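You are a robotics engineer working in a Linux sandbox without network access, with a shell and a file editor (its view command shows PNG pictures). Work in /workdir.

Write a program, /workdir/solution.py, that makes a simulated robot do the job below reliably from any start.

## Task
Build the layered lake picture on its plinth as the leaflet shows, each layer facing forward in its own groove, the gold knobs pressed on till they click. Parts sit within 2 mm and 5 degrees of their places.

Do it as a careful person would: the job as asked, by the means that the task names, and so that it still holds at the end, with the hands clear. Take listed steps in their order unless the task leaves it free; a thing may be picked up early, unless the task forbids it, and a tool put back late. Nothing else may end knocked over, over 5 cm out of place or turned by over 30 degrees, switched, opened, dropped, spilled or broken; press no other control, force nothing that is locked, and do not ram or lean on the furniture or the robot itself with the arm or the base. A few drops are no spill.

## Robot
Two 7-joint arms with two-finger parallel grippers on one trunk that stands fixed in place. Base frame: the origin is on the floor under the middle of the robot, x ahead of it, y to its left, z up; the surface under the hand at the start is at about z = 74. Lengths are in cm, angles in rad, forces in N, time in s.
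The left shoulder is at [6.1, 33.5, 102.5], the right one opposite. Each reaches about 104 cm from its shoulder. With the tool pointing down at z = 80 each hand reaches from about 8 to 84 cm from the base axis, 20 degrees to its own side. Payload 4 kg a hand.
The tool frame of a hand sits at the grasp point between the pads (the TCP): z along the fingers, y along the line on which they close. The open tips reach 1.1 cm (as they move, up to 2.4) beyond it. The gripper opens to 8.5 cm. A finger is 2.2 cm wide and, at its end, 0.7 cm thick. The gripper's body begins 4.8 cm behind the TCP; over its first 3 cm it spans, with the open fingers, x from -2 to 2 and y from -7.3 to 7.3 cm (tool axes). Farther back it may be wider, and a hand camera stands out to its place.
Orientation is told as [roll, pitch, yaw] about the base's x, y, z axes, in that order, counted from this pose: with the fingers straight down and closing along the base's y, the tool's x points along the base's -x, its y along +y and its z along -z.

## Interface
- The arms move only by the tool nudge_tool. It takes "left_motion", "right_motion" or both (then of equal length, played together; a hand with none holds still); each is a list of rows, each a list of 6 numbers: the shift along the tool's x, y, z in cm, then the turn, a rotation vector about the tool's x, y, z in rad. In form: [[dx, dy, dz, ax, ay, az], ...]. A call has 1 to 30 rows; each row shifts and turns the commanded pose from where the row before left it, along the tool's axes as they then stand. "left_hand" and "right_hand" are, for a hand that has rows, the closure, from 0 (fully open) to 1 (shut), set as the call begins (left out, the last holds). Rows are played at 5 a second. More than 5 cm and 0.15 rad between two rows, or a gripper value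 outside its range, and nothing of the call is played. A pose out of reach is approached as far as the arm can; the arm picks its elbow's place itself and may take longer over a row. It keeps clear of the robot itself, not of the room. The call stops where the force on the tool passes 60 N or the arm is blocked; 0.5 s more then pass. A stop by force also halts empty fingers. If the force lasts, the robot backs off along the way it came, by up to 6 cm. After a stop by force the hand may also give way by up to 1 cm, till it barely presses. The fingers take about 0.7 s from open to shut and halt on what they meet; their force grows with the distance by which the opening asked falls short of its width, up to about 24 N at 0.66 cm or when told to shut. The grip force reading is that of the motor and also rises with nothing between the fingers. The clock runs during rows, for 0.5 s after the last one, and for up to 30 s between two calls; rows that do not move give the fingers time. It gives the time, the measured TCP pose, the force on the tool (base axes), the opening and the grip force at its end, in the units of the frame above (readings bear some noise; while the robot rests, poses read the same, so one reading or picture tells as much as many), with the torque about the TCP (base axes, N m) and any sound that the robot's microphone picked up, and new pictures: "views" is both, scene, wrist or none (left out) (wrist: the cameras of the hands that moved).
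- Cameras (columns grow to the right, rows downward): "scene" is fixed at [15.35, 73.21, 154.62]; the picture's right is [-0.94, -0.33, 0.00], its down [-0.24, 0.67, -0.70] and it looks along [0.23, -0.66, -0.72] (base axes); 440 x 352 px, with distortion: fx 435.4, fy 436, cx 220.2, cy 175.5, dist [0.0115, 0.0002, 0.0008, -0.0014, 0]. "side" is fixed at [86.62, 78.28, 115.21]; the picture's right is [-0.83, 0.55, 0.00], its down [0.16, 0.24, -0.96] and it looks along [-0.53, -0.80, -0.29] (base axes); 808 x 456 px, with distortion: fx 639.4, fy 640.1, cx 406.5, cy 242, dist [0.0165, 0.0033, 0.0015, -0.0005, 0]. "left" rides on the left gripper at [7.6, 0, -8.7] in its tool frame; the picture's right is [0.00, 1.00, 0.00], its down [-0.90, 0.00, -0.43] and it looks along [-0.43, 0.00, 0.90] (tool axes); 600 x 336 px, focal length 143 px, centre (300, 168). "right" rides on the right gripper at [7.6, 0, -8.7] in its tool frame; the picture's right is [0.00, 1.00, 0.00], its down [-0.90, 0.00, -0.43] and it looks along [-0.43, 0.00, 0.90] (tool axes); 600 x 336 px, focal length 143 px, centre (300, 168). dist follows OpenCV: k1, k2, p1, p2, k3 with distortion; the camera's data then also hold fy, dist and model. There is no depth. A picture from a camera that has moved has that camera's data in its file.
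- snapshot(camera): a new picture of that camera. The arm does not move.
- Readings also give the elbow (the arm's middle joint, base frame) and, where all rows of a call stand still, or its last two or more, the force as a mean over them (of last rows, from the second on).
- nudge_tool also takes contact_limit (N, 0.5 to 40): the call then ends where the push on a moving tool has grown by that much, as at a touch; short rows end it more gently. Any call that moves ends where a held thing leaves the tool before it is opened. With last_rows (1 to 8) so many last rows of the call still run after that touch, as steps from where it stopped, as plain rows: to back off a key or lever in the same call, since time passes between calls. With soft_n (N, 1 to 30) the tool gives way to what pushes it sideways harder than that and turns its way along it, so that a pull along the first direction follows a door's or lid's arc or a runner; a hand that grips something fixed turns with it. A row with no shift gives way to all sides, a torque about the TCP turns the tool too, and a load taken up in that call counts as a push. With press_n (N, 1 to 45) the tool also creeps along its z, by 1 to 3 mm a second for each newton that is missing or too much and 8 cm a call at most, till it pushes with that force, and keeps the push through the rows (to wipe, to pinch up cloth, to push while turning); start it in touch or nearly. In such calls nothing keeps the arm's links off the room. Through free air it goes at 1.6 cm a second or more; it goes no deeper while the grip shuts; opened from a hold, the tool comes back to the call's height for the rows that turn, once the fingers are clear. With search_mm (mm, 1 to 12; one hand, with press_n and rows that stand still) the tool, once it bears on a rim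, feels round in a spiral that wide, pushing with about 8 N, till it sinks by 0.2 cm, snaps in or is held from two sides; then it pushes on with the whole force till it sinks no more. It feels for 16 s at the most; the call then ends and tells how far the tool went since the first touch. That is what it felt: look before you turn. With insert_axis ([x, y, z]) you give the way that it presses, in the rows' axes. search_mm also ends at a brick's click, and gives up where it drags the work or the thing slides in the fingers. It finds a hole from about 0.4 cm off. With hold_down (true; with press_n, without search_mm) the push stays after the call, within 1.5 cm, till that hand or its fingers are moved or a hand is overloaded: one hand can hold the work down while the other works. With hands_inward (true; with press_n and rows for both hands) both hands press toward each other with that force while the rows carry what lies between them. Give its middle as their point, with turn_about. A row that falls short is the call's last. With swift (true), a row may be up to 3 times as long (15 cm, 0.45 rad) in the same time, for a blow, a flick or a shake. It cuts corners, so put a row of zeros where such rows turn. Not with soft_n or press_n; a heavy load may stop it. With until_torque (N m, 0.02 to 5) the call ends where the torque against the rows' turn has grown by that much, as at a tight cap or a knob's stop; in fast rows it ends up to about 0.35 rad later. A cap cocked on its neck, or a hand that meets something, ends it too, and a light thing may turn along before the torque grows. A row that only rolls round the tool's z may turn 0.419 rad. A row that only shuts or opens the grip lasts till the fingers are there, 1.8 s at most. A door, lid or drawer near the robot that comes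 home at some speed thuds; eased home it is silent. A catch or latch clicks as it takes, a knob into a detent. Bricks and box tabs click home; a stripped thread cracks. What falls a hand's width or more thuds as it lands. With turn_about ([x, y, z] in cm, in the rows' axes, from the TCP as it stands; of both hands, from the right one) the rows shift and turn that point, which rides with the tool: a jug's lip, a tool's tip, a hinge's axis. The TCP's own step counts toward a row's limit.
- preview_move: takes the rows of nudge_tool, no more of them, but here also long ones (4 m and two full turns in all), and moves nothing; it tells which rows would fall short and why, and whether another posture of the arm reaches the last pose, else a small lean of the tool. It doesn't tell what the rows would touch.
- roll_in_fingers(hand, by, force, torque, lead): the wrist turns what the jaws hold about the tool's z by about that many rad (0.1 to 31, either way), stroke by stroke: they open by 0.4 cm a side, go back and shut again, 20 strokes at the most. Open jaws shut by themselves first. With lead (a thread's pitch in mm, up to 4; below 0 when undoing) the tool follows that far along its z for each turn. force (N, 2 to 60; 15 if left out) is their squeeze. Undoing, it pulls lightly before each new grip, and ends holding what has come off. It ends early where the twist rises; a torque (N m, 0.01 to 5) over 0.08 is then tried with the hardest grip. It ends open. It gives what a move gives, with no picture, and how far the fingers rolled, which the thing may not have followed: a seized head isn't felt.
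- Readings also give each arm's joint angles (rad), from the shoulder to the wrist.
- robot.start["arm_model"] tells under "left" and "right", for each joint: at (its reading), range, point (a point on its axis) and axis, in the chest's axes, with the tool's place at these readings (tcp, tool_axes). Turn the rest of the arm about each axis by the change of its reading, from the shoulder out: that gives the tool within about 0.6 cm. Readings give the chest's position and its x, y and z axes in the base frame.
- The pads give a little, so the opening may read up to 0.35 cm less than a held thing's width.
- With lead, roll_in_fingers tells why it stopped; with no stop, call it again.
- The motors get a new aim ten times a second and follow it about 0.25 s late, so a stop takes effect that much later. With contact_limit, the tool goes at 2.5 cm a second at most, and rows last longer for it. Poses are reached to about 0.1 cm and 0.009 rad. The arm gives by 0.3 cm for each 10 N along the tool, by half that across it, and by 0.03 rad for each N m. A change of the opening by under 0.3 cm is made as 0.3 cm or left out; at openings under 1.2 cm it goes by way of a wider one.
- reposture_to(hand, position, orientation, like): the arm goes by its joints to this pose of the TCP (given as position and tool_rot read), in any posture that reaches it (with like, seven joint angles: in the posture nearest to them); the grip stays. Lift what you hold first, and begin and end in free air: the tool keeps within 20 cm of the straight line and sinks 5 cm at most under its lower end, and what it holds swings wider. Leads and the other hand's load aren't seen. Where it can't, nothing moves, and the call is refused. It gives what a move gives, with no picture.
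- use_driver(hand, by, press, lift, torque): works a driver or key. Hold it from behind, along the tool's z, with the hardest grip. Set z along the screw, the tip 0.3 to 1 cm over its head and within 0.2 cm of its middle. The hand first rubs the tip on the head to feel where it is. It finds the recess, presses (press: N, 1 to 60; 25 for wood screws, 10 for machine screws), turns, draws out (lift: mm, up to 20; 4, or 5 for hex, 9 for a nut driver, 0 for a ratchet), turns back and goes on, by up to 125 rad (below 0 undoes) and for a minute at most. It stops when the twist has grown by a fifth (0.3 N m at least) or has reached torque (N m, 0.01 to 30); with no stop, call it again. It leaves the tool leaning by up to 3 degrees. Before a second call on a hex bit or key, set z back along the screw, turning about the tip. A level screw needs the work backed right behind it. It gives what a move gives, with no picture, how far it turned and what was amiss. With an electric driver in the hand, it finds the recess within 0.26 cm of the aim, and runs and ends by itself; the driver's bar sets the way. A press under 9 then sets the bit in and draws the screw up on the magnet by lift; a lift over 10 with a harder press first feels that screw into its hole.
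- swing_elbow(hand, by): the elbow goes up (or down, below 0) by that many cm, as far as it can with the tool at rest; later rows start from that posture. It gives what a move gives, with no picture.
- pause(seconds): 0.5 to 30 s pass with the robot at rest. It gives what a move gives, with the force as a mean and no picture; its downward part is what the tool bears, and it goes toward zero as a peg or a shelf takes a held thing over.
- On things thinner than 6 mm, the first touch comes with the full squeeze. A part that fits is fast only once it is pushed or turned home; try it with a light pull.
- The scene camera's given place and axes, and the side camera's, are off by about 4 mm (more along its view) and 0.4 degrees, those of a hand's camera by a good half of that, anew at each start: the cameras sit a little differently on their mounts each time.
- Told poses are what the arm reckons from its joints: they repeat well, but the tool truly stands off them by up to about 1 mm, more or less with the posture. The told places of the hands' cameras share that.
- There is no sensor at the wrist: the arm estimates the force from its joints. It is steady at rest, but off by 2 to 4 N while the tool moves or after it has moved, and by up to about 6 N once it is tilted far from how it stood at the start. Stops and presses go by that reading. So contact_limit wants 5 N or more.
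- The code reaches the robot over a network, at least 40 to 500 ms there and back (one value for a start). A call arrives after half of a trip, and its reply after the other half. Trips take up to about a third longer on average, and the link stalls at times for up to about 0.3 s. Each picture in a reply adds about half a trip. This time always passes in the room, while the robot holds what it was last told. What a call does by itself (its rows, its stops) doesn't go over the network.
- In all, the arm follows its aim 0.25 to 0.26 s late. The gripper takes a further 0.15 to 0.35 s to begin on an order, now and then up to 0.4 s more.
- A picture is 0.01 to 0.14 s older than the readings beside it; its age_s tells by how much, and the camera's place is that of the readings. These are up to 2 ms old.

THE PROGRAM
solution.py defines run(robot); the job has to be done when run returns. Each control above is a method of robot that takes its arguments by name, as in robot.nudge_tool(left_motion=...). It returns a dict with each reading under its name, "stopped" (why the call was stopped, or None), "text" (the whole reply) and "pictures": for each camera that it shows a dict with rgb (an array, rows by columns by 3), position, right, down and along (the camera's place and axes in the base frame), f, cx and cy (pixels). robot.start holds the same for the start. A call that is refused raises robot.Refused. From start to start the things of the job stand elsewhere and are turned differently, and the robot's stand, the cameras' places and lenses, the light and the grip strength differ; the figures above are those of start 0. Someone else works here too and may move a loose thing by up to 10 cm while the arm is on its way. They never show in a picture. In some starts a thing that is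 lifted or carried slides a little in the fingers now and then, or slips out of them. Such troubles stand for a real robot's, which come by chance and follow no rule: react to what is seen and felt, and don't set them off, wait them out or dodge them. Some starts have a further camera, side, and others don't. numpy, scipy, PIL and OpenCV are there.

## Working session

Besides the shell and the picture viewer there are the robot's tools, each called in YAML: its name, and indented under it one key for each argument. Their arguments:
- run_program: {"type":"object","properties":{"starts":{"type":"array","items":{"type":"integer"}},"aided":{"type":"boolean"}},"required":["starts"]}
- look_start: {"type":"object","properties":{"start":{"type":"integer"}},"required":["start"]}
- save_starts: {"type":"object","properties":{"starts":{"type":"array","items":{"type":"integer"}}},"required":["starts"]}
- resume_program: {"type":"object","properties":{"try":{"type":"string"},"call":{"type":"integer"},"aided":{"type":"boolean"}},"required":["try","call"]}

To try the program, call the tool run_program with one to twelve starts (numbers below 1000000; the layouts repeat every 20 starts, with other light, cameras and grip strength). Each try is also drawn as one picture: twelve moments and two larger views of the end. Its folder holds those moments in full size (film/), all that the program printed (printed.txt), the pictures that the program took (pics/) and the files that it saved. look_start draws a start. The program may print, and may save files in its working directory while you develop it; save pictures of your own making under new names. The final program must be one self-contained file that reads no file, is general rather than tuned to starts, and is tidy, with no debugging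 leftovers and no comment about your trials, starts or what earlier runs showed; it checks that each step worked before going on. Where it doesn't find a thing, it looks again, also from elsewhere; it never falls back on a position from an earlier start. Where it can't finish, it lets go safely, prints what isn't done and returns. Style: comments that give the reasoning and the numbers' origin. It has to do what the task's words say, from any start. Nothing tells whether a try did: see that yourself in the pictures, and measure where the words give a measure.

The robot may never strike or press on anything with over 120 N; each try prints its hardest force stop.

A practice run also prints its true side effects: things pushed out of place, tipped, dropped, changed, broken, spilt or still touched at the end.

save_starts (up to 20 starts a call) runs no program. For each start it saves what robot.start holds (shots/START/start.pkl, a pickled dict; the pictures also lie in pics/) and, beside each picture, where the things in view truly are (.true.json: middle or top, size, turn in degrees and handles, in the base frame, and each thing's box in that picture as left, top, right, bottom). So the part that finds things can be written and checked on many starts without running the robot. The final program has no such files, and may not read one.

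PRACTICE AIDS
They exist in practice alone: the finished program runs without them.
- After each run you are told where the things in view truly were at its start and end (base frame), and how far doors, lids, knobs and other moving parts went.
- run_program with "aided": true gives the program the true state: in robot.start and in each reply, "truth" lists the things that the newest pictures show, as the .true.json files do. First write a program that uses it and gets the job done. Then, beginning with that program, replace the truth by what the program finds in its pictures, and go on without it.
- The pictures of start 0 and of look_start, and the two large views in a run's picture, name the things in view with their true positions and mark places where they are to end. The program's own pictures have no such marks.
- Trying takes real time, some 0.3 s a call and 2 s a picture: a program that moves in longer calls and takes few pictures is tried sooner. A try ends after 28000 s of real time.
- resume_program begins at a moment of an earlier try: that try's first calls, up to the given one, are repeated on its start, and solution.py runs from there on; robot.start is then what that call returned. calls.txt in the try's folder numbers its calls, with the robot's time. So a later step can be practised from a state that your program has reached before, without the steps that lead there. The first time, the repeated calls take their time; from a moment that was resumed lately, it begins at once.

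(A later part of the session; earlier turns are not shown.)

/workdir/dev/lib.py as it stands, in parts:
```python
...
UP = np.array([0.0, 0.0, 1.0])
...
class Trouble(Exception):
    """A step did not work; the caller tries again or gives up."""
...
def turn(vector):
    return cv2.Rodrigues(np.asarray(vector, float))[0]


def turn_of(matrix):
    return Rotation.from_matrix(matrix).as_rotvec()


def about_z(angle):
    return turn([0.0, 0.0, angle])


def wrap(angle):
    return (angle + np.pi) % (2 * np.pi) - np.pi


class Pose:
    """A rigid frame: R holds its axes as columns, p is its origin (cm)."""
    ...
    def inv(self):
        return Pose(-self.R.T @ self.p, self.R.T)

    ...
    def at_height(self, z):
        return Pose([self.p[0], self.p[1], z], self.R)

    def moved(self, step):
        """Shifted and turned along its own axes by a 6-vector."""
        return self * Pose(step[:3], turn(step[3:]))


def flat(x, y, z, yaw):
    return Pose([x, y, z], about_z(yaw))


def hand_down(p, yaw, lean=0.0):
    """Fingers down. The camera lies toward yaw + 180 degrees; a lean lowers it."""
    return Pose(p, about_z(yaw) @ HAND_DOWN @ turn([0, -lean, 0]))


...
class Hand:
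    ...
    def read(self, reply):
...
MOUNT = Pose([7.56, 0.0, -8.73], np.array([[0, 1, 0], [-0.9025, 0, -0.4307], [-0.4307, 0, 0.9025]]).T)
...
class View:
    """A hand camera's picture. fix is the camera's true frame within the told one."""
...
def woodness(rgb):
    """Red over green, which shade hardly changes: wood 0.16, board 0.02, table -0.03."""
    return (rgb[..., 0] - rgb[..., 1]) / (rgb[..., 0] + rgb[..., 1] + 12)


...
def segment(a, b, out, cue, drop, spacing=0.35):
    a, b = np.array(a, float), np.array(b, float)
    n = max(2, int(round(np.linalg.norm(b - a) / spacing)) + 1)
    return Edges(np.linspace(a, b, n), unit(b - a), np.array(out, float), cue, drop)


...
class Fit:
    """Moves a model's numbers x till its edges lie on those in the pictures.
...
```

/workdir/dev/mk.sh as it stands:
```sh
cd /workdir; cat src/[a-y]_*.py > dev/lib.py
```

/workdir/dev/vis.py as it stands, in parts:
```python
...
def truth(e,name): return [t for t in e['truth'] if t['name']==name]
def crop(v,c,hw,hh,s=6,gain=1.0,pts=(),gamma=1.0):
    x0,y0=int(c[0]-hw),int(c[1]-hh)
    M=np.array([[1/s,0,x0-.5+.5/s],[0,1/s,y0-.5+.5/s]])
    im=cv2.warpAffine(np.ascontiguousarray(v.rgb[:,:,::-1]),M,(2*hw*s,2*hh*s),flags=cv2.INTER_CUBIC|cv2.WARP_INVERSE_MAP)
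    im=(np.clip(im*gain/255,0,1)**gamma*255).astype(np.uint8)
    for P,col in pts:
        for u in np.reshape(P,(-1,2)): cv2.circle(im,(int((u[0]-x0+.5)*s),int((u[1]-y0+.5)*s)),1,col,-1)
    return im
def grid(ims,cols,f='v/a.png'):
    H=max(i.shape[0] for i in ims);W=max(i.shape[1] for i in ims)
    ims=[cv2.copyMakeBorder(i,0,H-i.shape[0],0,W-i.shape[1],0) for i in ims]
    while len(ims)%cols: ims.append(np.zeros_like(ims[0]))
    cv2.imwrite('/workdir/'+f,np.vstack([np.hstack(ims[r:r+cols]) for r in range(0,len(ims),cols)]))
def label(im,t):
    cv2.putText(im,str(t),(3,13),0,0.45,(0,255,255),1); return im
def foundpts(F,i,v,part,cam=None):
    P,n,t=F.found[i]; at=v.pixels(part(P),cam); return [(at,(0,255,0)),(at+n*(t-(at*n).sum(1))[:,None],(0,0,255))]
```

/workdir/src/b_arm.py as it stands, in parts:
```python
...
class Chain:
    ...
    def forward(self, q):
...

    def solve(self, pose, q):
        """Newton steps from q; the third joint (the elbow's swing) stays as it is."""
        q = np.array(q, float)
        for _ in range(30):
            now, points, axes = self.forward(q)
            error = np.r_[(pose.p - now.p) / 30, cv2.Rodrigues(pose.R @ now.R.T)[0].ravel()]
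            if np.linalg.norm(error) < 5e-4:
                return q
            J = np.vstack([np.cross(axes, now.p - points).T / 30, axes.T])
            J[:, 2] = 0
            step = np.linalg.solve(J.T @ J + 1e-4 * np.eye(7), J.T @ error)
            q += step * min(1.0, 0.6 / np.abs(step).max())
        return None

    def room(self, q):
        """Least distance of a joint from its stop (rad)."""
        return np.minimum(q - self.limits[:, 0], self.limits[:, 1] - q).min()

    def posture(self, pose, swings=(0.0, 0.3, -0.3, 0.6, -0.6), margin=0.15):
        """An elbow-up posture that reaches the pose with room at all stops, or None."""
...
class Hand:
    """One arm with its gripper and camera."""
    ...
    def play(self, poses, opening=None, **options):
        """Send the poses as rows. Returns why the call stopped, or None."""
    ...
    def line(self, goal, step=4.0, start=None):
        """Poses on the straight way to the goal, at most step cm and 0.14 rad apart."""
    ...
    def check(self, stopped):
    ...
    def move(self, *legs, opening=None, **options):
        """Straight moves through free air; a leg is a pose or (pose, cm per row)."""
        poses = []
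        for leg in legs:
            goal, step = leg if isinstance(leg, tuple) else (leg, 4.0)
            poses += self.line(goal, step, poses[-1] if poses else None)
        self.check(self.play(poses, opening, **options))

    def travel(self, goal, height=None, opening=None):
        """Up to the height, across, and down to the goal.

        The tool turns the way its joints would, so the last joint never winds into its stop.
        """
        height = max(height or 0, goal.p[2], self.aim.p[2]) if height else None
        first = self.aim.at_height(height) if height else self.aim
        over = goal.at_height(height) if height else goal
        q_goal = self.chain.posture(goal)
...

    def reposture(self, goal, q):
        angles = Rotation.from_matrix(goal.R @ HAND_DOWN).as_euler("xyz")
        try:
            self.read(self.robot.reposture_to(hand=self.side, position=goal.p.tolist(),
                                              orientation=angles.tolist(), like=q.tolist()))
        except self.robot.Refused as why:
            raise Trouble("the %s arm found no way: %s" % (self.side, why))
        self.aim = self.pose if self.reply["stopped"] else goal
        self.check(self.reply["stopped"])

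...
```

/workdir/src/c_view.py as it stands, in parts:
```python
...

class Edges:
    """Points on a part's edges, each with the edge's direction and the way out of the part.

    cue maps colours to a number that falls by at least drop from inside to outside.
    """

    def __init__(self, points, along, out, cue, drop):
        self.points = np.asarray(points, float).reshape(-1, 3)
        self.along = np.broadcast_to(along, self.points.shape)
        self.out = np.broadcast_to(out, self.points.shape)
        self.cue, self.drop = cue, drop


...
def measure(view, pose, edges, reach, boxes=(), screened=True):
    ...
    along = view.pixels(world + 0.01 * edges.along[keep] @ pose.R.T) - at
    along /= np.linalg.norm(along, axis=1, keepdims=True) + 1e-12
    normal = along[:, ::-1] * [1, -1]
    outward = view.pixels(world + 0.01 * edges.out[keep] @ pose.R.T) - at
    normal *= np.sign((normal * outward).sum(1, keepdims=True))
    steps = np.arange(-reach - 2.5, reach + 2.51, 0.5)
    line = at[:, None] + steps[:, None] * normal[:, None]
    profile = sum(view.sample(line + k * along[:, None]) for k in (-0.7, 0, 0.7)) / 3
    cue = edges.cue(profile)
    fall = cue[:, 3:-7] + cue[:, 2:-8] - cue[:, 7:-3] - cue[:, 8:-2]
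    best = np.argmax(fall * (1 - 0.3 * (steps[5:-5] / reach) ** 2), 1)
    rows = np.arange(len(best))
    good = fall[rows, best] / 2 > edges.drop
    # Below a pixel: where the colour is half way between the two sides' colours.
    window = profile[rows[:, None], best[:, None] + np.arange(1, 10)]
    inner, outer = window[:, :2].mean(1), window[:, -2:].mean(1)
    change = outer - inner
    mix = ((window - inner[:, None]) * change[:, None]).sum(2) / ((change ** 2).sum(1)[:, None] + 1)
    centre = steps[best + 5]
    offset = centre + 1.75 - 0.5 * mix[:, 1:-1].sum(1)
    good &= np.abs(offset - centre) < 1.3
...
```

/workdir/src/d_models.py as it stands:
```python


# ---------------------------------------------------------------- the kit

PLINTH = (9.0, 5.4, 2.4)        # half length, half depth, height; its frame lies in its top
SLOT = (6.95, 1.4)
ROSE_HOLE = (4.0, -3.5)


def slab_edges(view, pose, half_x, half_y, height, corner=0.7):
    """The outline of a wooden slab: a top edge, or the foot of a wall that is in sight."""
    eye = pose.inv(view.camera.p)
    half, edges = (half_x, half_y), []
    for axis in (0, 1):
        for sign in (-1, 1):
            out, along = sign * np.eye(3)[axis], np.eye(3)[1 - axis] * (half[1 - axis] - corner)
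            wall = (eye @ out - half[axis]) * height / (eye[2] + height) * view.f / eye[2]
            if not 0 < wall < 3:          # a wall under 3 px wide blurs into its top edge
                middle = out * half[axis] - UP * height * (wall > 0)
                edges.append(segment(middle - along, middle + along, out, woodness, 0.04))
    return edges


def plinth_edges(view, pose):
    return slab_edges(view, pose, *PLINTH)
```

View /workdir/v/a.png

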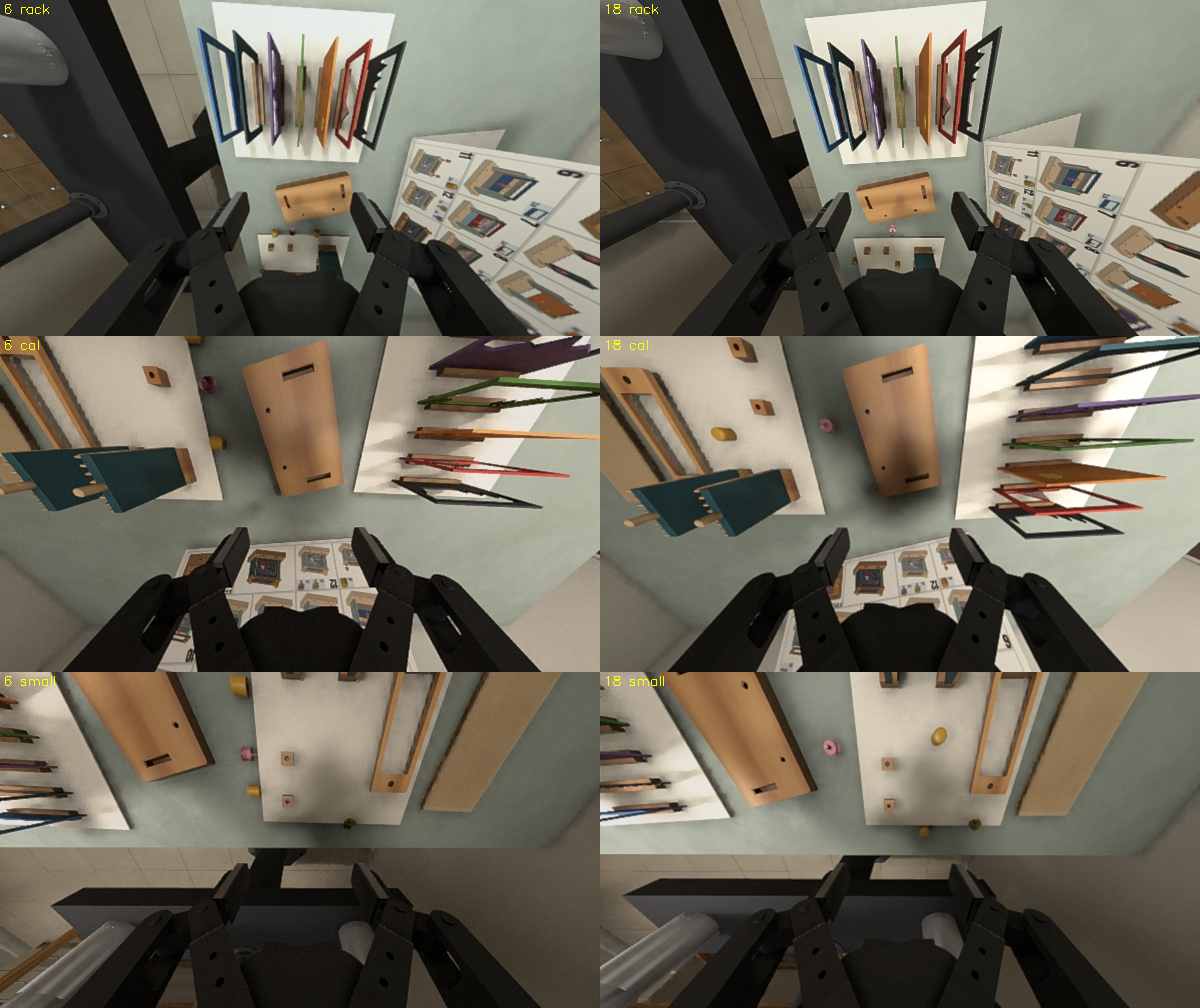

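```bash
cd /workdir; cat > dev/t10.py <<'E'
exec(open('dev/vis.py').read())
np.set_printoptions(precision=3)
for s in (6,18):
    L=pickle.load(open(f'runs/006_start{s}/log.pkl','rb'))
    for e in L:
        v=View(e['pic'],Pose(),e['w'])
        m=Pose(e['p'],e['R']).inv*v.told
        a=Pose(e['ap'],e['aR']).inv*v.tool
        print(s,e['side'],e['tag'],m.p,np.degrees(turn_of(MOUNT.R.T@m.R)),'base',v.tool.p-e['p'],'aim',a.p,np.degrees(turn_of(a.R)), e['q'][6])
print({k:v for k,v in L[0]['pic'].items() if k!='rgb'})
E
python3 dev/t10.py
```

```text
6 left rack [ 7.64  -0.012 -8.7  ] [ 0.062 -0.139 -0.028] base [-0.037  0.089 -0.038] aim [ 0.119 -0.057  0.018] [0.137 0.062 0.046] -1.866
6 right cal [ 7.546 -0.055 -8.807] [0.056 0.077 0.061] base [ 0.005 -0.043  0.07 ] aim [ 0.005 -0.053 -0.03 ] [0.134 0.228 0.022] 2.562
6 right cal [ 7.488  0.046 -8.745] [ 0.026 -0.067 -0.1  ] base [ 0.038 -0.069  0.011] aim [-0.059  0.028 -0.081] [0.103 0.141 0.122] 1.19
6 right cal [ 7.63   0.057 -8.8  ] [-0.082 -0.018  0.004] base [ 0.058 -0.054  0.081] aim [ 0.078  0.104 -0.051] [ 0.129 -0.082 -0.252] -0.7
6 right cal [ 7.699  0.019 -8.76 ] [-0.115  0.046 -0.088] base [ 0.032 -0.122  0.045] aim [ 0.153 -0.018 -0.005] [-0.003 -0.115  0.095] -1.689
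6 right small [ 7.652  0.107 -8.815] [ 0.025 -0.016 -0.063] base [ 0.096 -0.107  0.082] aim [ 0.036  0.117 -0.092] [ 0.042 -0.09  -0.026] -0.419
6 right small [ 7.503  0.07  -8.695] [ 0.084 -0.188 -0.005] base [ 0.033 -0.045 -0.046] aim [-0.065  0.033  0.026] [ 0.229 -0.031  0.088] 1.248
6 left cal [ 7.657  0.019 -8.725] [ 0.011 -0.118 -0.034] base [-0.003  0.099 -0.007] aim [ 0.209  0.017 -0.073] [ 0.007  0.126 -0.14 ] -2.231
6 left cal [ 7.56  -0.085 -8.7  ] [-0.051 -0.037  0.037] base [-0.008  0.094 -0.023] aim [ 0.002 -0.134 -0.057] [-0.097 -0.051  0.14 ] -0.838
6 left cal [ 7.485  0.038 -8.72 ] [0.065 0.082 0.104] base [-0.048  0.065 -0.018] aim [-0.045  0.018  0.058] [-0.29  -0.164  0.046] 1.145
6 left cal [ 7.634  0.148 -8.61 ] [ 0.089 -0.024  0.075] base [-0.11   0.123 -0.132] aim [0.065 0.065 0.052] [-0.125  0.089  0.051] 2.37
18 left rack [ 7.66  -0.014 -8.71 ] [-0.018 -0.139  0.03 ] base [-0.043  0.097 -0.018] aim [ 0.087 -0.093 -0.002] [-0.002 -0.018  0.099] -1.958
18 right cal [ 7.56  -0.083 -8.81 ] [0.031 0.008 0.106] base [-0.005 -0.087  0.076] aim [-0.055 -0.087 -0.026] [0.062 0.031 0.206] 2.553
18 right cal [ 7.488  0.059 -8.805] [-0.017 -0.062 -0.031] base [ 0.048 -0.075  0.077] aim [-0.065 -0.032 -0.057] [-0.046  0.097  0.297] 1.218
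18 right cal [ 7.647  0.085 -8.785] [-0.094 -0.034  0.102] base [ 0.073 -0.073  0.067] aim [ 0.093  0.103 -0.047] [-0.128  0.02  -0.099] -0.728
18 right cal [ 7.672  0.004 -8.75 ] [ 0.018  0.053 -0.068] base [ 0.042 -0.108  0.018] aim [ 0.14  -0.002 -0.068] [-0.248  0.017 -0.061] -1.684
18 right small [ 7.664  0.085 -8.773] [-0.061 -0.02   0.104] base [ 0.094 -0.075  0.051] aim [ 0.084  0.115 -0.031] [ 0.088 -0.233  0.011] -0.311
18 right small [ 7.482  0.026 -8.755] [-0.    -0.093  0.131] base [ 0.001 -0.078  0.025] aim [-0.108  0.001 -0.085] [ 0.141 -0.115  0.056] 1.353
18 left cal [ 7.645 -0.007 -8.7  ] [ 0.03  -0.095  0.043] base [-0.027  0.09  -0.034] aim [ 0.06  -0.077 -0.036] [-0.047  0.259  0.263] -2.323
18 left cal [ 7.554 -0.132 -8.742] [-0.064  0.085 -0.087] base [-0.016  0.111  0.021] aim [-0.016 -0.151 -0.041] [-0.04   0.223 -0.024] -0.969
18 left cal [ 7.513  0.012 -8.725] [0.102 0.082 0.098] base [-0.023  0.032 -0.018] aim [-0.082  0.063  0.018] [-0.002 -0.013 -0.245] 0.997
18 left cal [ 7.542  0.08  -8.66 ] [ 0.162 -0.014  0.202] base [-0.018  0.064 -0.091] aim [-0.036  0.048  0.021] [ 0.04   0.161 -0.01 ] 2.224
{'position': array([ 49.42,  21.95, 105.03]), 'right': array([ 1.   , -0.002,  0.   ]), 'down': array([-0.002, -0.902,  0.431]), 'along': array([-0.001, -0.431, -0.902]), 'f': 143.3, 'cx': 300.0, 'cy': 168.0, 'age_s': 0.026}
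```

```bash
cd /workdir; cat > dev/t11.py <<'E'
exec(open('dev/vis.py').read())
L=pickle.load(open('runs/005_start0/log.pkl','rb'))
ims=[]
for tag,r in L:
    if tag in('presid','side0','side1','prelayer','layer0','layer1','knob1','rose1'):
        v=View(r['pictures']['left'],Pose(),r['w'])
        ims.append(label(crop(v,(300,135),38,75,4,1.0,(),0.7),tag))
grid(ims,4)
E
python3 dev/t11.py
```

```text
(no output)
```

View /workdir/v/a.png

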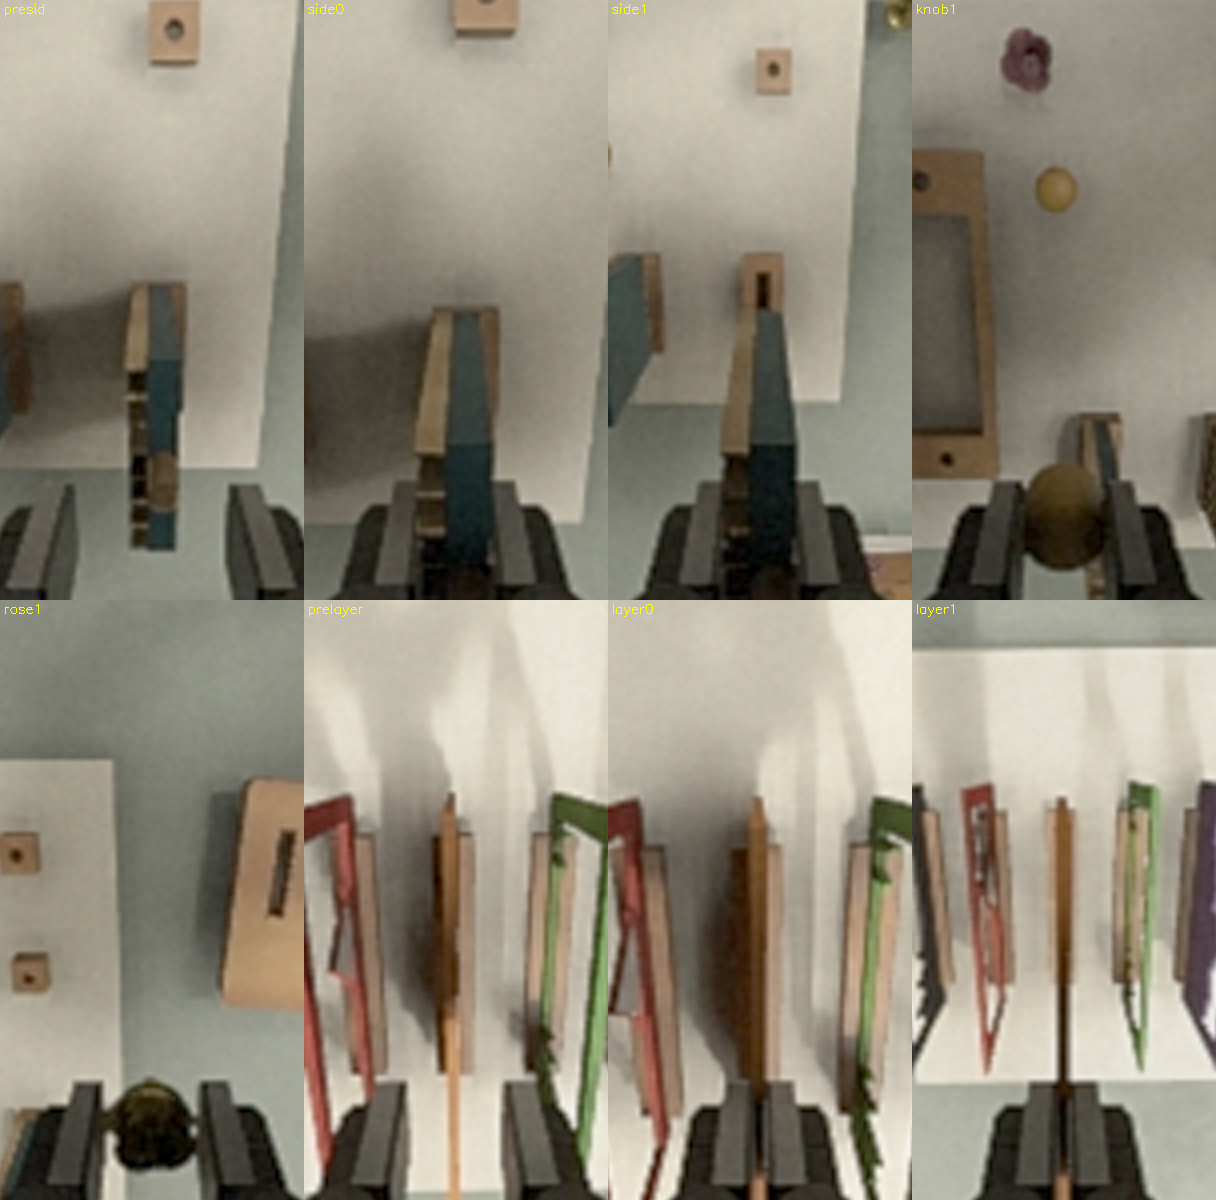

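```bash
cd /workdir; python3 - <<'E'
s=open('src/b_arm.py').read()
a=s.index('    def room(self, q):')
s=s[:a]+'''    def follow(self, poses, q):
        """The joints after these poses, moving as little as they can, as rows move them.

        None if a joint comes near its stop or the arm nearly stretches or straightens its wrist.
        """
        q = np.array(q, float)
        least = min(0.12, self.room(q) - 0.01)
        for pose in poses:
            for _ in range(2):
                error, J = self.error(pose, q)
                q += J.T @ np.linalg.solve(J @ J.T + 1e-4 * np.eye(6), error)
            if np.linalg.norm(error) > 0.03 or self.room(q) < least or q[3] < 0.3:
                return None
        return q

'''+s[a:]
s=s.replace('''    def solve(self, pose, q):''','''    def error(self, pose, q):
        """The way from the tool to the pose, and the Jacobian; 30 cm count as one radian."""
        now, points, axes = self.forward(q)
        error = np.r_[(pose.p - now.p) / 30, cv2.Rodrigues(pose.R @ now.R.T)[0].ravel()]
        return error, np.vstack([np.cross(axes, now.p - points).T / 30, axes.T])

    def solve(self, pose, q):''')
s=s.replace('''            now, points, axes = self.forward(q)
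            error = np.r_[(pose.p - now.p) / 30, cv2.Rodrigues(pose.R @ now.R.T)[0].ravel()]
            if np.linalg.norm(error) < 5e-4:
                return q
            J = np.vstack([np.cross(axes, now.p - points).T / 30, axes.T])
''','''            error, J = self.error(pose, q)
            if np.linalg.norm(error) < 5e-4:
                return q
''')
a=s.index('    def travel(self');b=s.index('    def reposture(self')
s=s[:a]+'''    def route(self, goal, height, start=None, q=None):
        """Rows up to the height, across and down, and the joints after them; None if there are none.

        The tool turns about the vertical the short way, or the long way if a joint forbids that.
        """
        start, q = start or self.aim, self.q if q is None else q
        height = max(height, goal.p[2], start.p[2]) if height else None
        first = start.at_height(height) if height else start
        over = goal.at_height(height) if height else goal
        up = self.line(first, start=start) if np.linalg.norm(first.p - start.p) > 0.01 else []
        down = self.line(goal, start=over) if np.linalg.norm(goal.p - over.p) > 0.01 else []
        whole = over.R @ first.R.T
        short = np.arctan2(whole[1, 0] - whole[0, 1], whole[0, 0] + whole[1, 1])
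        tilt = turn_of((about_z(short) @ first.R).T @ over.R)
        for spin in (short, short - np.copysign(2 * np.pi, short)):
            n = int(max(1, np.ceil(np.linalg.norm(over.p - first.p) / 4.5),
                        np.ceil((abs(spin) + np.linalg.norm(tilt)) / 0.145)))
            rows = up + [Pose(first.p + (over.p - first.p) * k, about_z(spin * k) @ first.R @ turn(tilt * k))
                         for k in np.arange(1, n + 1) / n] + down
            end = self.chain.follow(rows, q)
            if end is not None and abs(end[2]) < 1.2:
                return rows, end
        return None

    def travel(self, goal, height=None, opening=None):
        """Go to the goal by way of the height; by the joints where rows can't do it."""
        way = self.route(goal, height)
        if way:
            self.check(self.play(way[0], opening))
            return
        height = max(height or 0, goal.p[2], self.aim.p[2])
        q = self.chain.posture(goal)
        if q is None:
            raise Trouble("out of the %s hand's reach" % self.side)
        self.move(self.aim.at_height(height + 4), opening=opening)       # it may sink on the way
        self.reposture(goal.at_height(height + 4), q)
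        self.move(goal)

'''+s[b:]
open('src/b_arm.py','w').write(s)
E
sh dev/mk.sh; cat > dev/t12.py <<'E'
exec(open('dev/vis.py').read())
class R: pass
r=R(); r.start=pickle.load(open('shots/6/start.pkl','rb'))
for side in('left','right'):
    h=Hand(r,side); print(h.q,h.pose.p)
    rng=np.random.default_rng(0)
    t=time.time();bad=0
    for i in range(60):
        g=hand_down([rng.uniform(30,60),rng.uniform(-30,30) if side=='right' else rng.uniform(-5,30),rng.uniform(80,100)],rng.uniform(-np.pi,np.pi))
        w=h.route(g,100)
        if w: h.q=w[1];h.aim=g
        else: bad+=1; print('bad',g.p,np.degrees(wrap(g.yaw+np.pi)).round(),h.chain.posture(g))
        if i%6==0: print(i,h.q,len(w[0]) if w else 0)
    print(bad,time.time()-t)
E
python3 dev/t12.py; python3 - <<'E'
import pickle,json,glob
for s in range(20):
    st=pickle.load(open(f'/workdir/shots/{s}/start.pkl','rb'))
    T={}
    for f in glob.glob(f'/workdir/shots/{s}/pics/*.true.json'):
        d=json.load(open(f)); d=d if isinstance(d,list) else d['things']
        for t in d: T[(t['name'],tuple(t['centre']))]=t
    g=lambda n:[(t['centre'][:2],t['yaw']) for k,t in T.items() if k[0]==n]
    print(s,g('picture plinth'),g('picture frame board'),g('picture layer board'),list(st['pictures']))
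E
```

```text
[-0.92  0.58 -1.54  1.59  0.58  1.54  2.5 ] [ 43.75  32.35 106.42]
0 [ 0.34  0.8  -0.42  1.56  0.39  0.87 -1.  ] 30
bad [55.9  13.95 85.99] -28.0 [ 0.54  0.72  0.3   1.46 -0.23  1.   -2.84]
6 [ 0.14  0.55 -0.64  1.38  0.33  1.32 -0.67] 18
12 [-0.35  0.09 -0.7   2.11  0.07  0.97 -1.9 ] 33
bad [42.14  1.95 81.82] 29.0 [0.71 0.67 0.   1.72 0.   0.76 1.93]
bad [43.21 28.41 90.  ] -27.0 [ 0.12  0.34  0.    1.96  0.    0.83 -2.79]
18 [ 0.2   0.77 -1.04  1.51  0.69  1.25 -0.88] 0
bad [48.61 29.83 98.98] -14.0 [ 0.29  0.34  0.3   1.65 -0.11  1.17 -2.86]
bad [52.73 12.41 90.59] 103.0 [0.41 0.6  0.   1.49 0.   1.05 0.93]
bad [42.44 20.71 94.22] 156.0 [0.32 0.3  0.   1.86 0.   0.98 0.1 ]
bad [33.45 20.52 98.55] 168.0 [ 0.42  0.06  0.    2.01  0.    1.07 -0.22]
bad [30.44 25.23 99.62] 165.0 [ 0.3  -0.06  0.    2.09  0.    1.11 -0.03]
bad [34.46 29.04 97.8 ] 116.0 [0.13 0.04 0.   2.06 0.   1.05 0.98]
24 [ 0.2   0.77 -1.04  1.51  0.69  1.25 -0.88] 0
bad [51.58 -4.44 95.16] 5.0 [0.69 0.74 0.   1.07 0.   1.33 2.38]
bad [57.87 -2.69 96.83] -156.0 [ 0.6   0.85  0.    0.8   0.    1.49 -1.02]
bad [40.33 10.06 99.32] 22.0 [0.59 0.3  0.   1.68 0.   1.17 2.16]
30 [-0.53  0.3  -1.18  2.17  0.36  0.89 -1.05] 0
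bad [33.74  5.09 91.72] 19.0 [0.79 0.35 0.   1.88 0.   0.91 2.02]
bad [54.29 14.62 85.77] -31.0 [ 0.54  0.68  0.3   1.54 -0.23  0.96 -2.77]
bad [42.2  26.85 80.86] 116.0 [0.17 0.52 0.   2.09 0.   0.53 0.95]
36 [-0.17  0.53 -0.88  1.61  0.44  1.2  -1.72] 0
bad [42.46 24.04 80.2 ] -49.0 [ 0.24  0.55  0.    2.07  0.    0.52 -2.53]
bad [32.36 17.84 85.48] 73.0 [0.52 0.31 0.   2.24 0.   0.59 1.35]
42 [-0.11  0.94 -0.99  1.38  0.8   1.24 -0.92] 14
bad [39.48  1.39 97.6 ] 112.0 [0.75 0.42 0.   1.55 0.   1.17 0.43]
bad [50.04 28.54 98.51] 89.0 [0.1  0.37 0.   1.6  0.   1.17 1.48]
bad [55.82  3.65 82.82] 61.0 [0.53 0.84 0.   1.3  0.   1.01 1.54]
bad [46.84 15.24 83.88] 9.0 [0.41 0.58 0.   1.81 0.   0.76 2.57]
bad [45.7  -1.89 99.64] 26.0 [0.72 0.56 0.   1.25 0.   1.33 1.97]
48 [ 0.13  0.99 -1.08  1.31  0.86  1.32 -0.63] 0
bad [30.19 22.04 99.57] 32.0 [ 0.42 -0.04  0.    2.07  0.    1.11  2.16]
bad [45.   21.04 83.54] -40.0 [ 0.29  0.52  0.    1.94  0.    0.68 -2.73]
bad [31.89 20.41 81.76] -38.0 [ 0.68  0.39  0.3   2.34 -0.27  0.44 -2.64]
bad [56.21 11.53 98.25] 96.0 [0.4  0.61 0.   1.21 0.   1.32 1.07]
54 [-0.24  0.57 -1.02  1.54  0.5   1.31 -1.29] 0
bad [50.21  6.13 94.22] -14.0 [0.54 0.58 0.   1.41 0.   1.16 2.85]
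bad [45.22 22.64 81.85] 28.0 [0.26 0.55 0.   1.96 0.   0.63 2.39]
28 1.2748420238494873
[ 0.25  0.62 -0.43  1.21  0.25  1.36  2.48] [53.73 -8.28 99.46]
0 [ 0.55  0.68  0.2   1.75 -0.19  0.74 -0.14] 27
bad [54.4  24.77 92.13] 83.0 None
bad [46.31 26.1  96.32] -179.0 None
6 [ 0.71  0.49  0.26  1.38 -0.12  1.29 -0.56] 18
bad [44.58 23.37 98.68] -51.0 None
12 [ 1.01  0.76 -0.2   1.04  0.14  1.36  0.31] 23
bad [43.21 27.28 90.  ] -27.0 [ 1.02  1.24  0.    0.19 -0.    1.72  1.66]
18 [ 0.56  0.28  0.38  1.97 -0.13  0.91 -0.57] 0
bad [48.61 29.71 98.98] -14.0 None
bad [34.46 28.36 97.8 ] 116.0 [ 1.13  1.06  0.    0.33 -0.    1.75 -2.25]
24 [ 1.24  0.75  0.23  0.91 -0.15  1.49 -1.33] 0
30 [ 0.25  0.46 -0.67  1.54  0.3   1.24  2.57] 24
bad [42.2  24.6  80.86] 116.0 [ 1.01  1.12  0.    0.74 -0.    1.28 -2.12]
36 [ 0.77  0.65  0.03  1.17 -0.02  1.32  0.17] 0
42 [ 0.7   0.86  0.25  1.13 -0.2   1.18 -0.49] 14
bad [50.04 27.5  98.51] 89.0 None
48 [ 0.84  0.35  0.87  1.71 -0.28  1.21 -2.59] 48
bad [30.19 16.36 99.57] 32.0 [ 1.11  0.61  0.    1.16 -0.    1.37  2.59]
54 [ 0.84  0.78  0.67  1.   -0.46  1.49 -1.76] 34
9 1.7687962055206299
0 [([31.8, 3.7], 86.0)] [] [([38.2, 27.5], -92.0)] ['scene', 'right', 'left', 'side']
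1 [([55.5, 1.6], 80.0)] [] [([52.8, 28.1], -92.0)] ['scene', 'right', 'left', 'side']
2 [([39.2, 2.7], 52.0)] [([44.0, -23.5], -90.0)] [] ['scene', 'right', 'left', 'side']
3 [([38.5, 2.4], 67.0)] [] [([44.0, 28.5], -90.0)] ['scene', 'right', 'left', 'side']
4 [([42.7, -3.2], 119.0)] [] [] ['scene', 'right', 'left', 'side']
5 [([31.9, 0.8], 104.0)] [] [] ['scene', 'right', 'left', 'side']
6 [([55.6, 3.3], 14.0)] [([52.6, -23.6], -91.0)] [] ['scene', 'right', 'left', 'side']
7 [([42.9, -12.7], 57.0)] [] [([44.0, 13.5], -90.0)] ['scene', 'right', 'left', 'side']
8 [([52.0, -2.4], -83.0)] [] [([46.8, 23.8], -88.0)] ['scene', 'right', 'left', 'side']
9 [([36.1, -9.3], 95.0)] [] [([44.9, 16.3], -97.0)] ['scene', 'right', 'left', 'side']
10 [([35.7, -5.6], 179.0)] [] [] ['scene', 'right', 'left', 'side']
11 [([37.0, -11.4], 6.0)] [] [([37.9, 11.6], -99.0)] ['scene', 'right', 'left', 'side']
12 [([45.9, 1.4], 180.0)] [([44.0, -23.5], -90.0)] [] ['scene', 'right', 'left', 'side']
13 [([43.8, 8.6], -26.0)] [] [([39.0, 33.5], -90.0)] ['scene', 'right', 'left', 'side']
14 [([50.0, 1.8], 177.0)] [([54.0, -23.5], -90.0)] [] ['scene', 'right', 'left', 'side']
15 [([38.6, 9.6], 9.0)] [] [] ['scene', 'right', 'left', 'side']
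16 [([43.0, -7.5], -90.0)] [] [([42.8, 16.9], -86.0)] ['scene', 'right', 'left', 'side']
17 [([42.6, 5.9], -75.0)] [([37.3, -18.8], -92.0)] [] ['scene', 'right', 'left', 'side']
18 [([48.6, -1.0], 13.0)] [] [([49.5, 21.9], -86.0)] ['scene', 'right', 'left', 'side']
19 [([37.3, -7.0], 3.0)] [] [([42.5, 17.6], -80.0)] ['scene', 'right', 'left', 'side']
```

```bash
cd /workdir; cat >> src/d_models.py <<'E'


# A side's frame lies where its tenon leaves the panel; x is the way that its grooves face.
PANEL = (0.435, 3.0, 9.8)       # half thickness, half width, height
RIB, TENON, PIN = 0.52, 1.4, 1.8
SIDE_BOX = ([-PANEL[0], -PANEL[1], 0], [PANEL[0] + RIB, PANEL[1], PANEL[2]])


def tealness(rgb):
    return -woodness(rgb)


def side_edges(view, pose):
    """The outline of the teal panel. Ribs cover its inner face, so that never counts as teal."""
    t, w, h = PANEL
    eye = pose.inv(view.camera.p)
    back, near = eye[0] < -t, np.sign(eye[1])
    end = abs(eye[1]) > w + 0.5

    def edge(a, b, out, spacing=0.35):
        return segment(a, b, out, tealness, 0.07, spacing)

    edges = [edge([-t + 0.2, -near * w, h], [t - 0.2, -near * w, h], [0, -near, 0], 0.15)]
    if end:
        edges += [edge([t, near * w, 0.4], [t, near * w, h - 0.4], [1, 0, 0]),
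                  edge([-t + 0.2, near * w, 0], [t - 0.2, near * w, 0], [0, 0, -1], 0.1)]
    if back:
        edges += [edge([-t, -w + 0.3, 0], [-t, w - 0.3, 0], [0, 0, -1]),
                  edge([-t, -near * w, 0.4], [-t, -near * w, h - 0.4], [0, -near, 0])]
    else:
        edges += [edge([-t, sign * 1.2, h], [-t, sign * (w - 0.2), h], [-1, 0, 0]) for sign in (-1, 1)]
        if end:
            edges.append(edge([-t, near * w, 0.4], [-t, near * w, h - 0.4], [-1, 0, 0]))
    return edges
E
sh dev/mk.sh; cat > dev/t13.py <<'E'
exec(open('dev/vis.py').read())
L=pickle.load(open('runs/005_start0/log.pkl','rb'))
ims=[]
for tag,r in L:
    if tag in('presid','side0','side1','side2'):
        v=View(r['pictures']['left'],Pose(),r['w'])
        ts=truth(r,'grooved frame side'); t=min(ts,key=lambda t:abs(t['centre'][1]+16.3))
        P=flat(*t['centre'][:2],t['centre'][2]-5.1,np.radians(t['yaw']))*Pose([-.26,0,0])
        F=Fit([v],lambda x:[(v.camera,P.moved(x))],side_edges,np.zeros(6),[.3,.3,.05,.02,.02,.02])
        print(tag,t['centre'],t['yaw'],F.x[:3],np.degrees(F.x[3:]),F.error[:3],F.count,F.sought,F.miss.std())
        ims.append(label(crop(v,(300,165),25,45,7,1.0,foundpts(F,0,v,P.moved(F.x)),0.7),tag))
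grid(ims,4)
E
python3 dev/t13.py
```

```text
presid [46.5, -16.3, 81.5] -90.0 [-0.02 -0.01  0.  ] [ 0.18 -0.41 -0.69] [0.04 0.13 0.05] 61 69 0.20920237933550087
side0 [46.5, -16.3, 81.5] -90.0 [-0.06 -0.13 -0.01] [-0.5   0.48  0.08] [0.06 0.04 0.05] 61 64 0.1567364331039675
side1 [46.4, -16.2, 95.3] -90.0 [-0.05 -0.15 -0.  ] [-0.09  0.42  0.19] [0.06 0.04 0.05] 46 65 0.21068918577596765
side2 [46.4, -16.3, 84.3] -90.0 [-0.11 -0.07 -0.01] [-0.23  0.12 -0.11] [0.06 0.03 0.05] 63 64 0.15212360196240748
```

View /workdir/v/a.png

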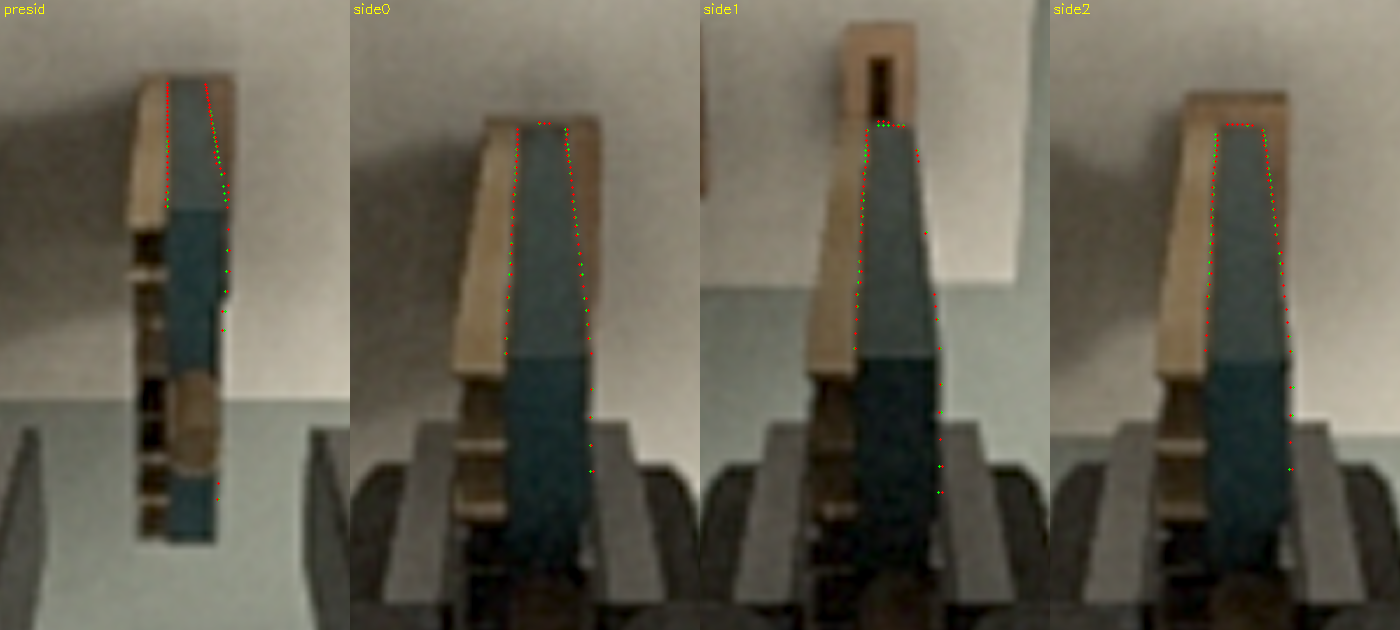

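```bash
cd /workdir; python3 - <<'E'
s=open('src/c_view.py').read()
s=s.replace('''    cue = edges.cue(profile)
    fall = cue[:, 3:-7] + cue[:, 2:-8] - cue[:, 7:-3] - cue[:, 8:-2]
''','''    cue = edges.cue(profile)
    fall = cue[:, 3:-7] + cue[:, 2:-8] - cue[:, 7:-3] - cue[:, 8:-2]
    if fall.ndim == 3:
        fall = np.abs(fall).max(2)
''')
s=s.replace('''class Edges:''','''def any_change(rgb):
    return np.log(rgb + 10)


def ink(rgb):
    """How dark the weakest channel is: high for every dyed part, low for board and table."""
    return -np.log(rgb.min(-1) + 15)


class Edges:''')
s=s.replace('''    cue maps colours to a number that falls by at least drop from inside to outside.
''','''    cue maps colours to a number that falls by at least drop from inside to outside,
    or to three numbers of which one changes by that much.
''')
open('src/c_view.py','w').write(s)
s=open('src/d_models.py').read()
s=s.replace('''def tealness(rgb):
    return -woodness(rgb)
''','''def lack_of_red(rgb):
    return -np.log(rgb[..., 0] + 10)
''').replace('tealness, 0.07','lack_of_red, 0.15')
s=s.replace('''0.1)]
    if back:''','''0.1),
                  segment([-t + 0.2, near * w, h], [t - 0.2, near * w, h], UP, any_change, 0.12, 0.1)]
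    if back:''')
s+='''

# A layer's frame lies in the middle of its lower edge; its front faces -y, as the plinth's does.
LAYER = (6.45, 0.15, 9.6)       # half width, half thickness, height


def layer_edges(view, pose):
    """The outline of a layer's top and of both its ends."""
    w, t, h = LAYER
    eye = pose.inv(view.camera.p)
    edges = []
    for sign in (-1, 1):
        if sign * eye[1] < t + 0.3:
            edges.append(segment([-w + 0.3, sign * t, h], [w - 0.3, sign * t, h], [0, sign, 0], ink, 0.25, 0.5))
        if abs(eye[1]) > 1.5:
            y = np.sign(eye[1]) * t * (-1 if sign * eye[0] > w else 1)
            edges.append(segment([sign * w, y, 1.0], [sign * w, y, h - 0.5], [sign, 0, 0], ink, 0.25, 0.6))
    return edges
'''
open('src/d_models.py','w').write(s)
s=open('src/b_arm.py').read()
s=s.replace('''            if end is not None and abs(end[2]) < 1.2:''','''            if end is not None:''')
s=s.replace('''        way = self.route(goal, height)
        if way:''','''        if abs(self.q[2]) > 0.6:              # rows let the elbow drift sideways over time
            self.read(self.robot.swing_elbow(hand=self.side, by=30))
        way = self.route(goal, height)
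        if way:''')
open('src/b_arm.py','w').write(s)
E
sh dev/mk.sh; cat > dev/t14.py <<'E'
exec(open('dev/vis.py').read())
ims=[]
for s in (6,18):
    e=pickle.load(open(f'runs/006_start{s}/log.pkl','rb'))[0]
    v=View(e['pic'],Pose(),e['w']); pts=[]
    for t in e['truth']:
        if t['size'][1]!=0.3: continue
        P=flat(*t['centre'][:2],74.8,np.radians(t['yaw']))
        F=Fit([v],lambda x:[(v.camera,P.moved(x))],layer_edges,np.zeros(6),[.3,.3,.1,.005,.002,.03],(4,2,1.5))
        print(t['name'],t['centre'],t['yaw'],F.x[:3],np.degrees(F.x[3:]),F.error[:3],F.count,F.sought,F.miss.std())
        pts+=foundpts(F,0,v,P.moved(F.x))
    ims.append(crop(v,(305,90),115,65,5,1.0,pts,0.8))
grid(ims,1)
E
python3 dev/t14.py
```

```text
window mount [44.2, 26.6, 79.6] -93.0 [-0.18 -0.12 -0.14] [-0.22  0.01 -0.53] [0.05 0.04 0.09] 33 56 0.9867955851174697
reeds layer [51.8, 26.3, 79.6] -93.0 [ 0.   -0.02  0.  ] [0.   0.   0.12] [0.3  0.05 0.1 ] 21 52 1.038982511493095
boat layer [59.4, 25.9, 79.6] -93.0 [-0.14  0.03 -0.21] [0.35 0.   0.49] [0.04 0.04 0.08] 37 56 0.4808772490203295
lake layer [40.4, 26.8, 79.6] -93.0 [-0.16  0.05 -0.25] [-0.27 -0.01  0.26] [0.04 0.06 0.08] 41 56 0.5082102391028174
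pines layer [63.2, 25.7, 79.6] -93.0 [-0.23  0.08 -0.18] [ 0.16  0.02 -0.45] [0.02 0.04 0.06] 56 56 0.141557560051929
mountain layer [48.0, 26.4, 79.6] -93.0 [-0.25 -0.09 -0.09] [-0.26 -0.    0.17] [0.06 0.03 0.09] 45 56 0.5961696868967538
sky layer [55.6, 26.1, 79.6] -93.0 [ 0.24  0.02 -0.03] [0.17 0.01 2.14] [0.09 0.03 0.1 ] 31 56 0.9800000520355244
window mount [41.9, 21.4, 79.6] -86.0 [ 0.03 -0.17 -0.14] [-0.26 -0.    0.22] [0.04 0.03 0.08] 37 56 0.9954762061511448
reeds layer [49.5, 21.9, 79.6] -86.0 [ 0.   -0.05  0.  ] [ 0.01 -0.    0.11] [0.3  0.05 0.1 ] 24 52 0.988477865471602
boat layer [57.0, 22.4, 79.6] -86.0 [ 0.11  0.07 -0.21] [0.36 0.01 1.07] [0.04 0.04 0.08] 40 56 0.5302957512742824
lake layer [38.1, 21.1, 79.6] -86.0 [ 0.06 -0.05 -0.31] [-0.34  0.   -0.1 ] [0.03 0.05 0.07] 55 56 0.26262494452507856
pines layer [60.8, 22.6, 79.6] -86.0 [-0.1   0.12 -0.14] [ 0.15 -0.01 -0.25] [0.02 0.04 0.05] 56 56 0.12523236973472024
mountain layer [45.7, 21.6, 79.6] -86.0 [-0.01 -0.14 -0.08] [-0.35 -0.01 -0.02] [0.07 0.03 0.09] 41 56 0.6091954361363499
sky layer [53.2, 22.1, 79.6] -86.0 [ 0.46  0.05 -0.07] [0.25 0.01 2.42] [0.09 0.03 0.1 ] 40 56 1.0658546574986814
```

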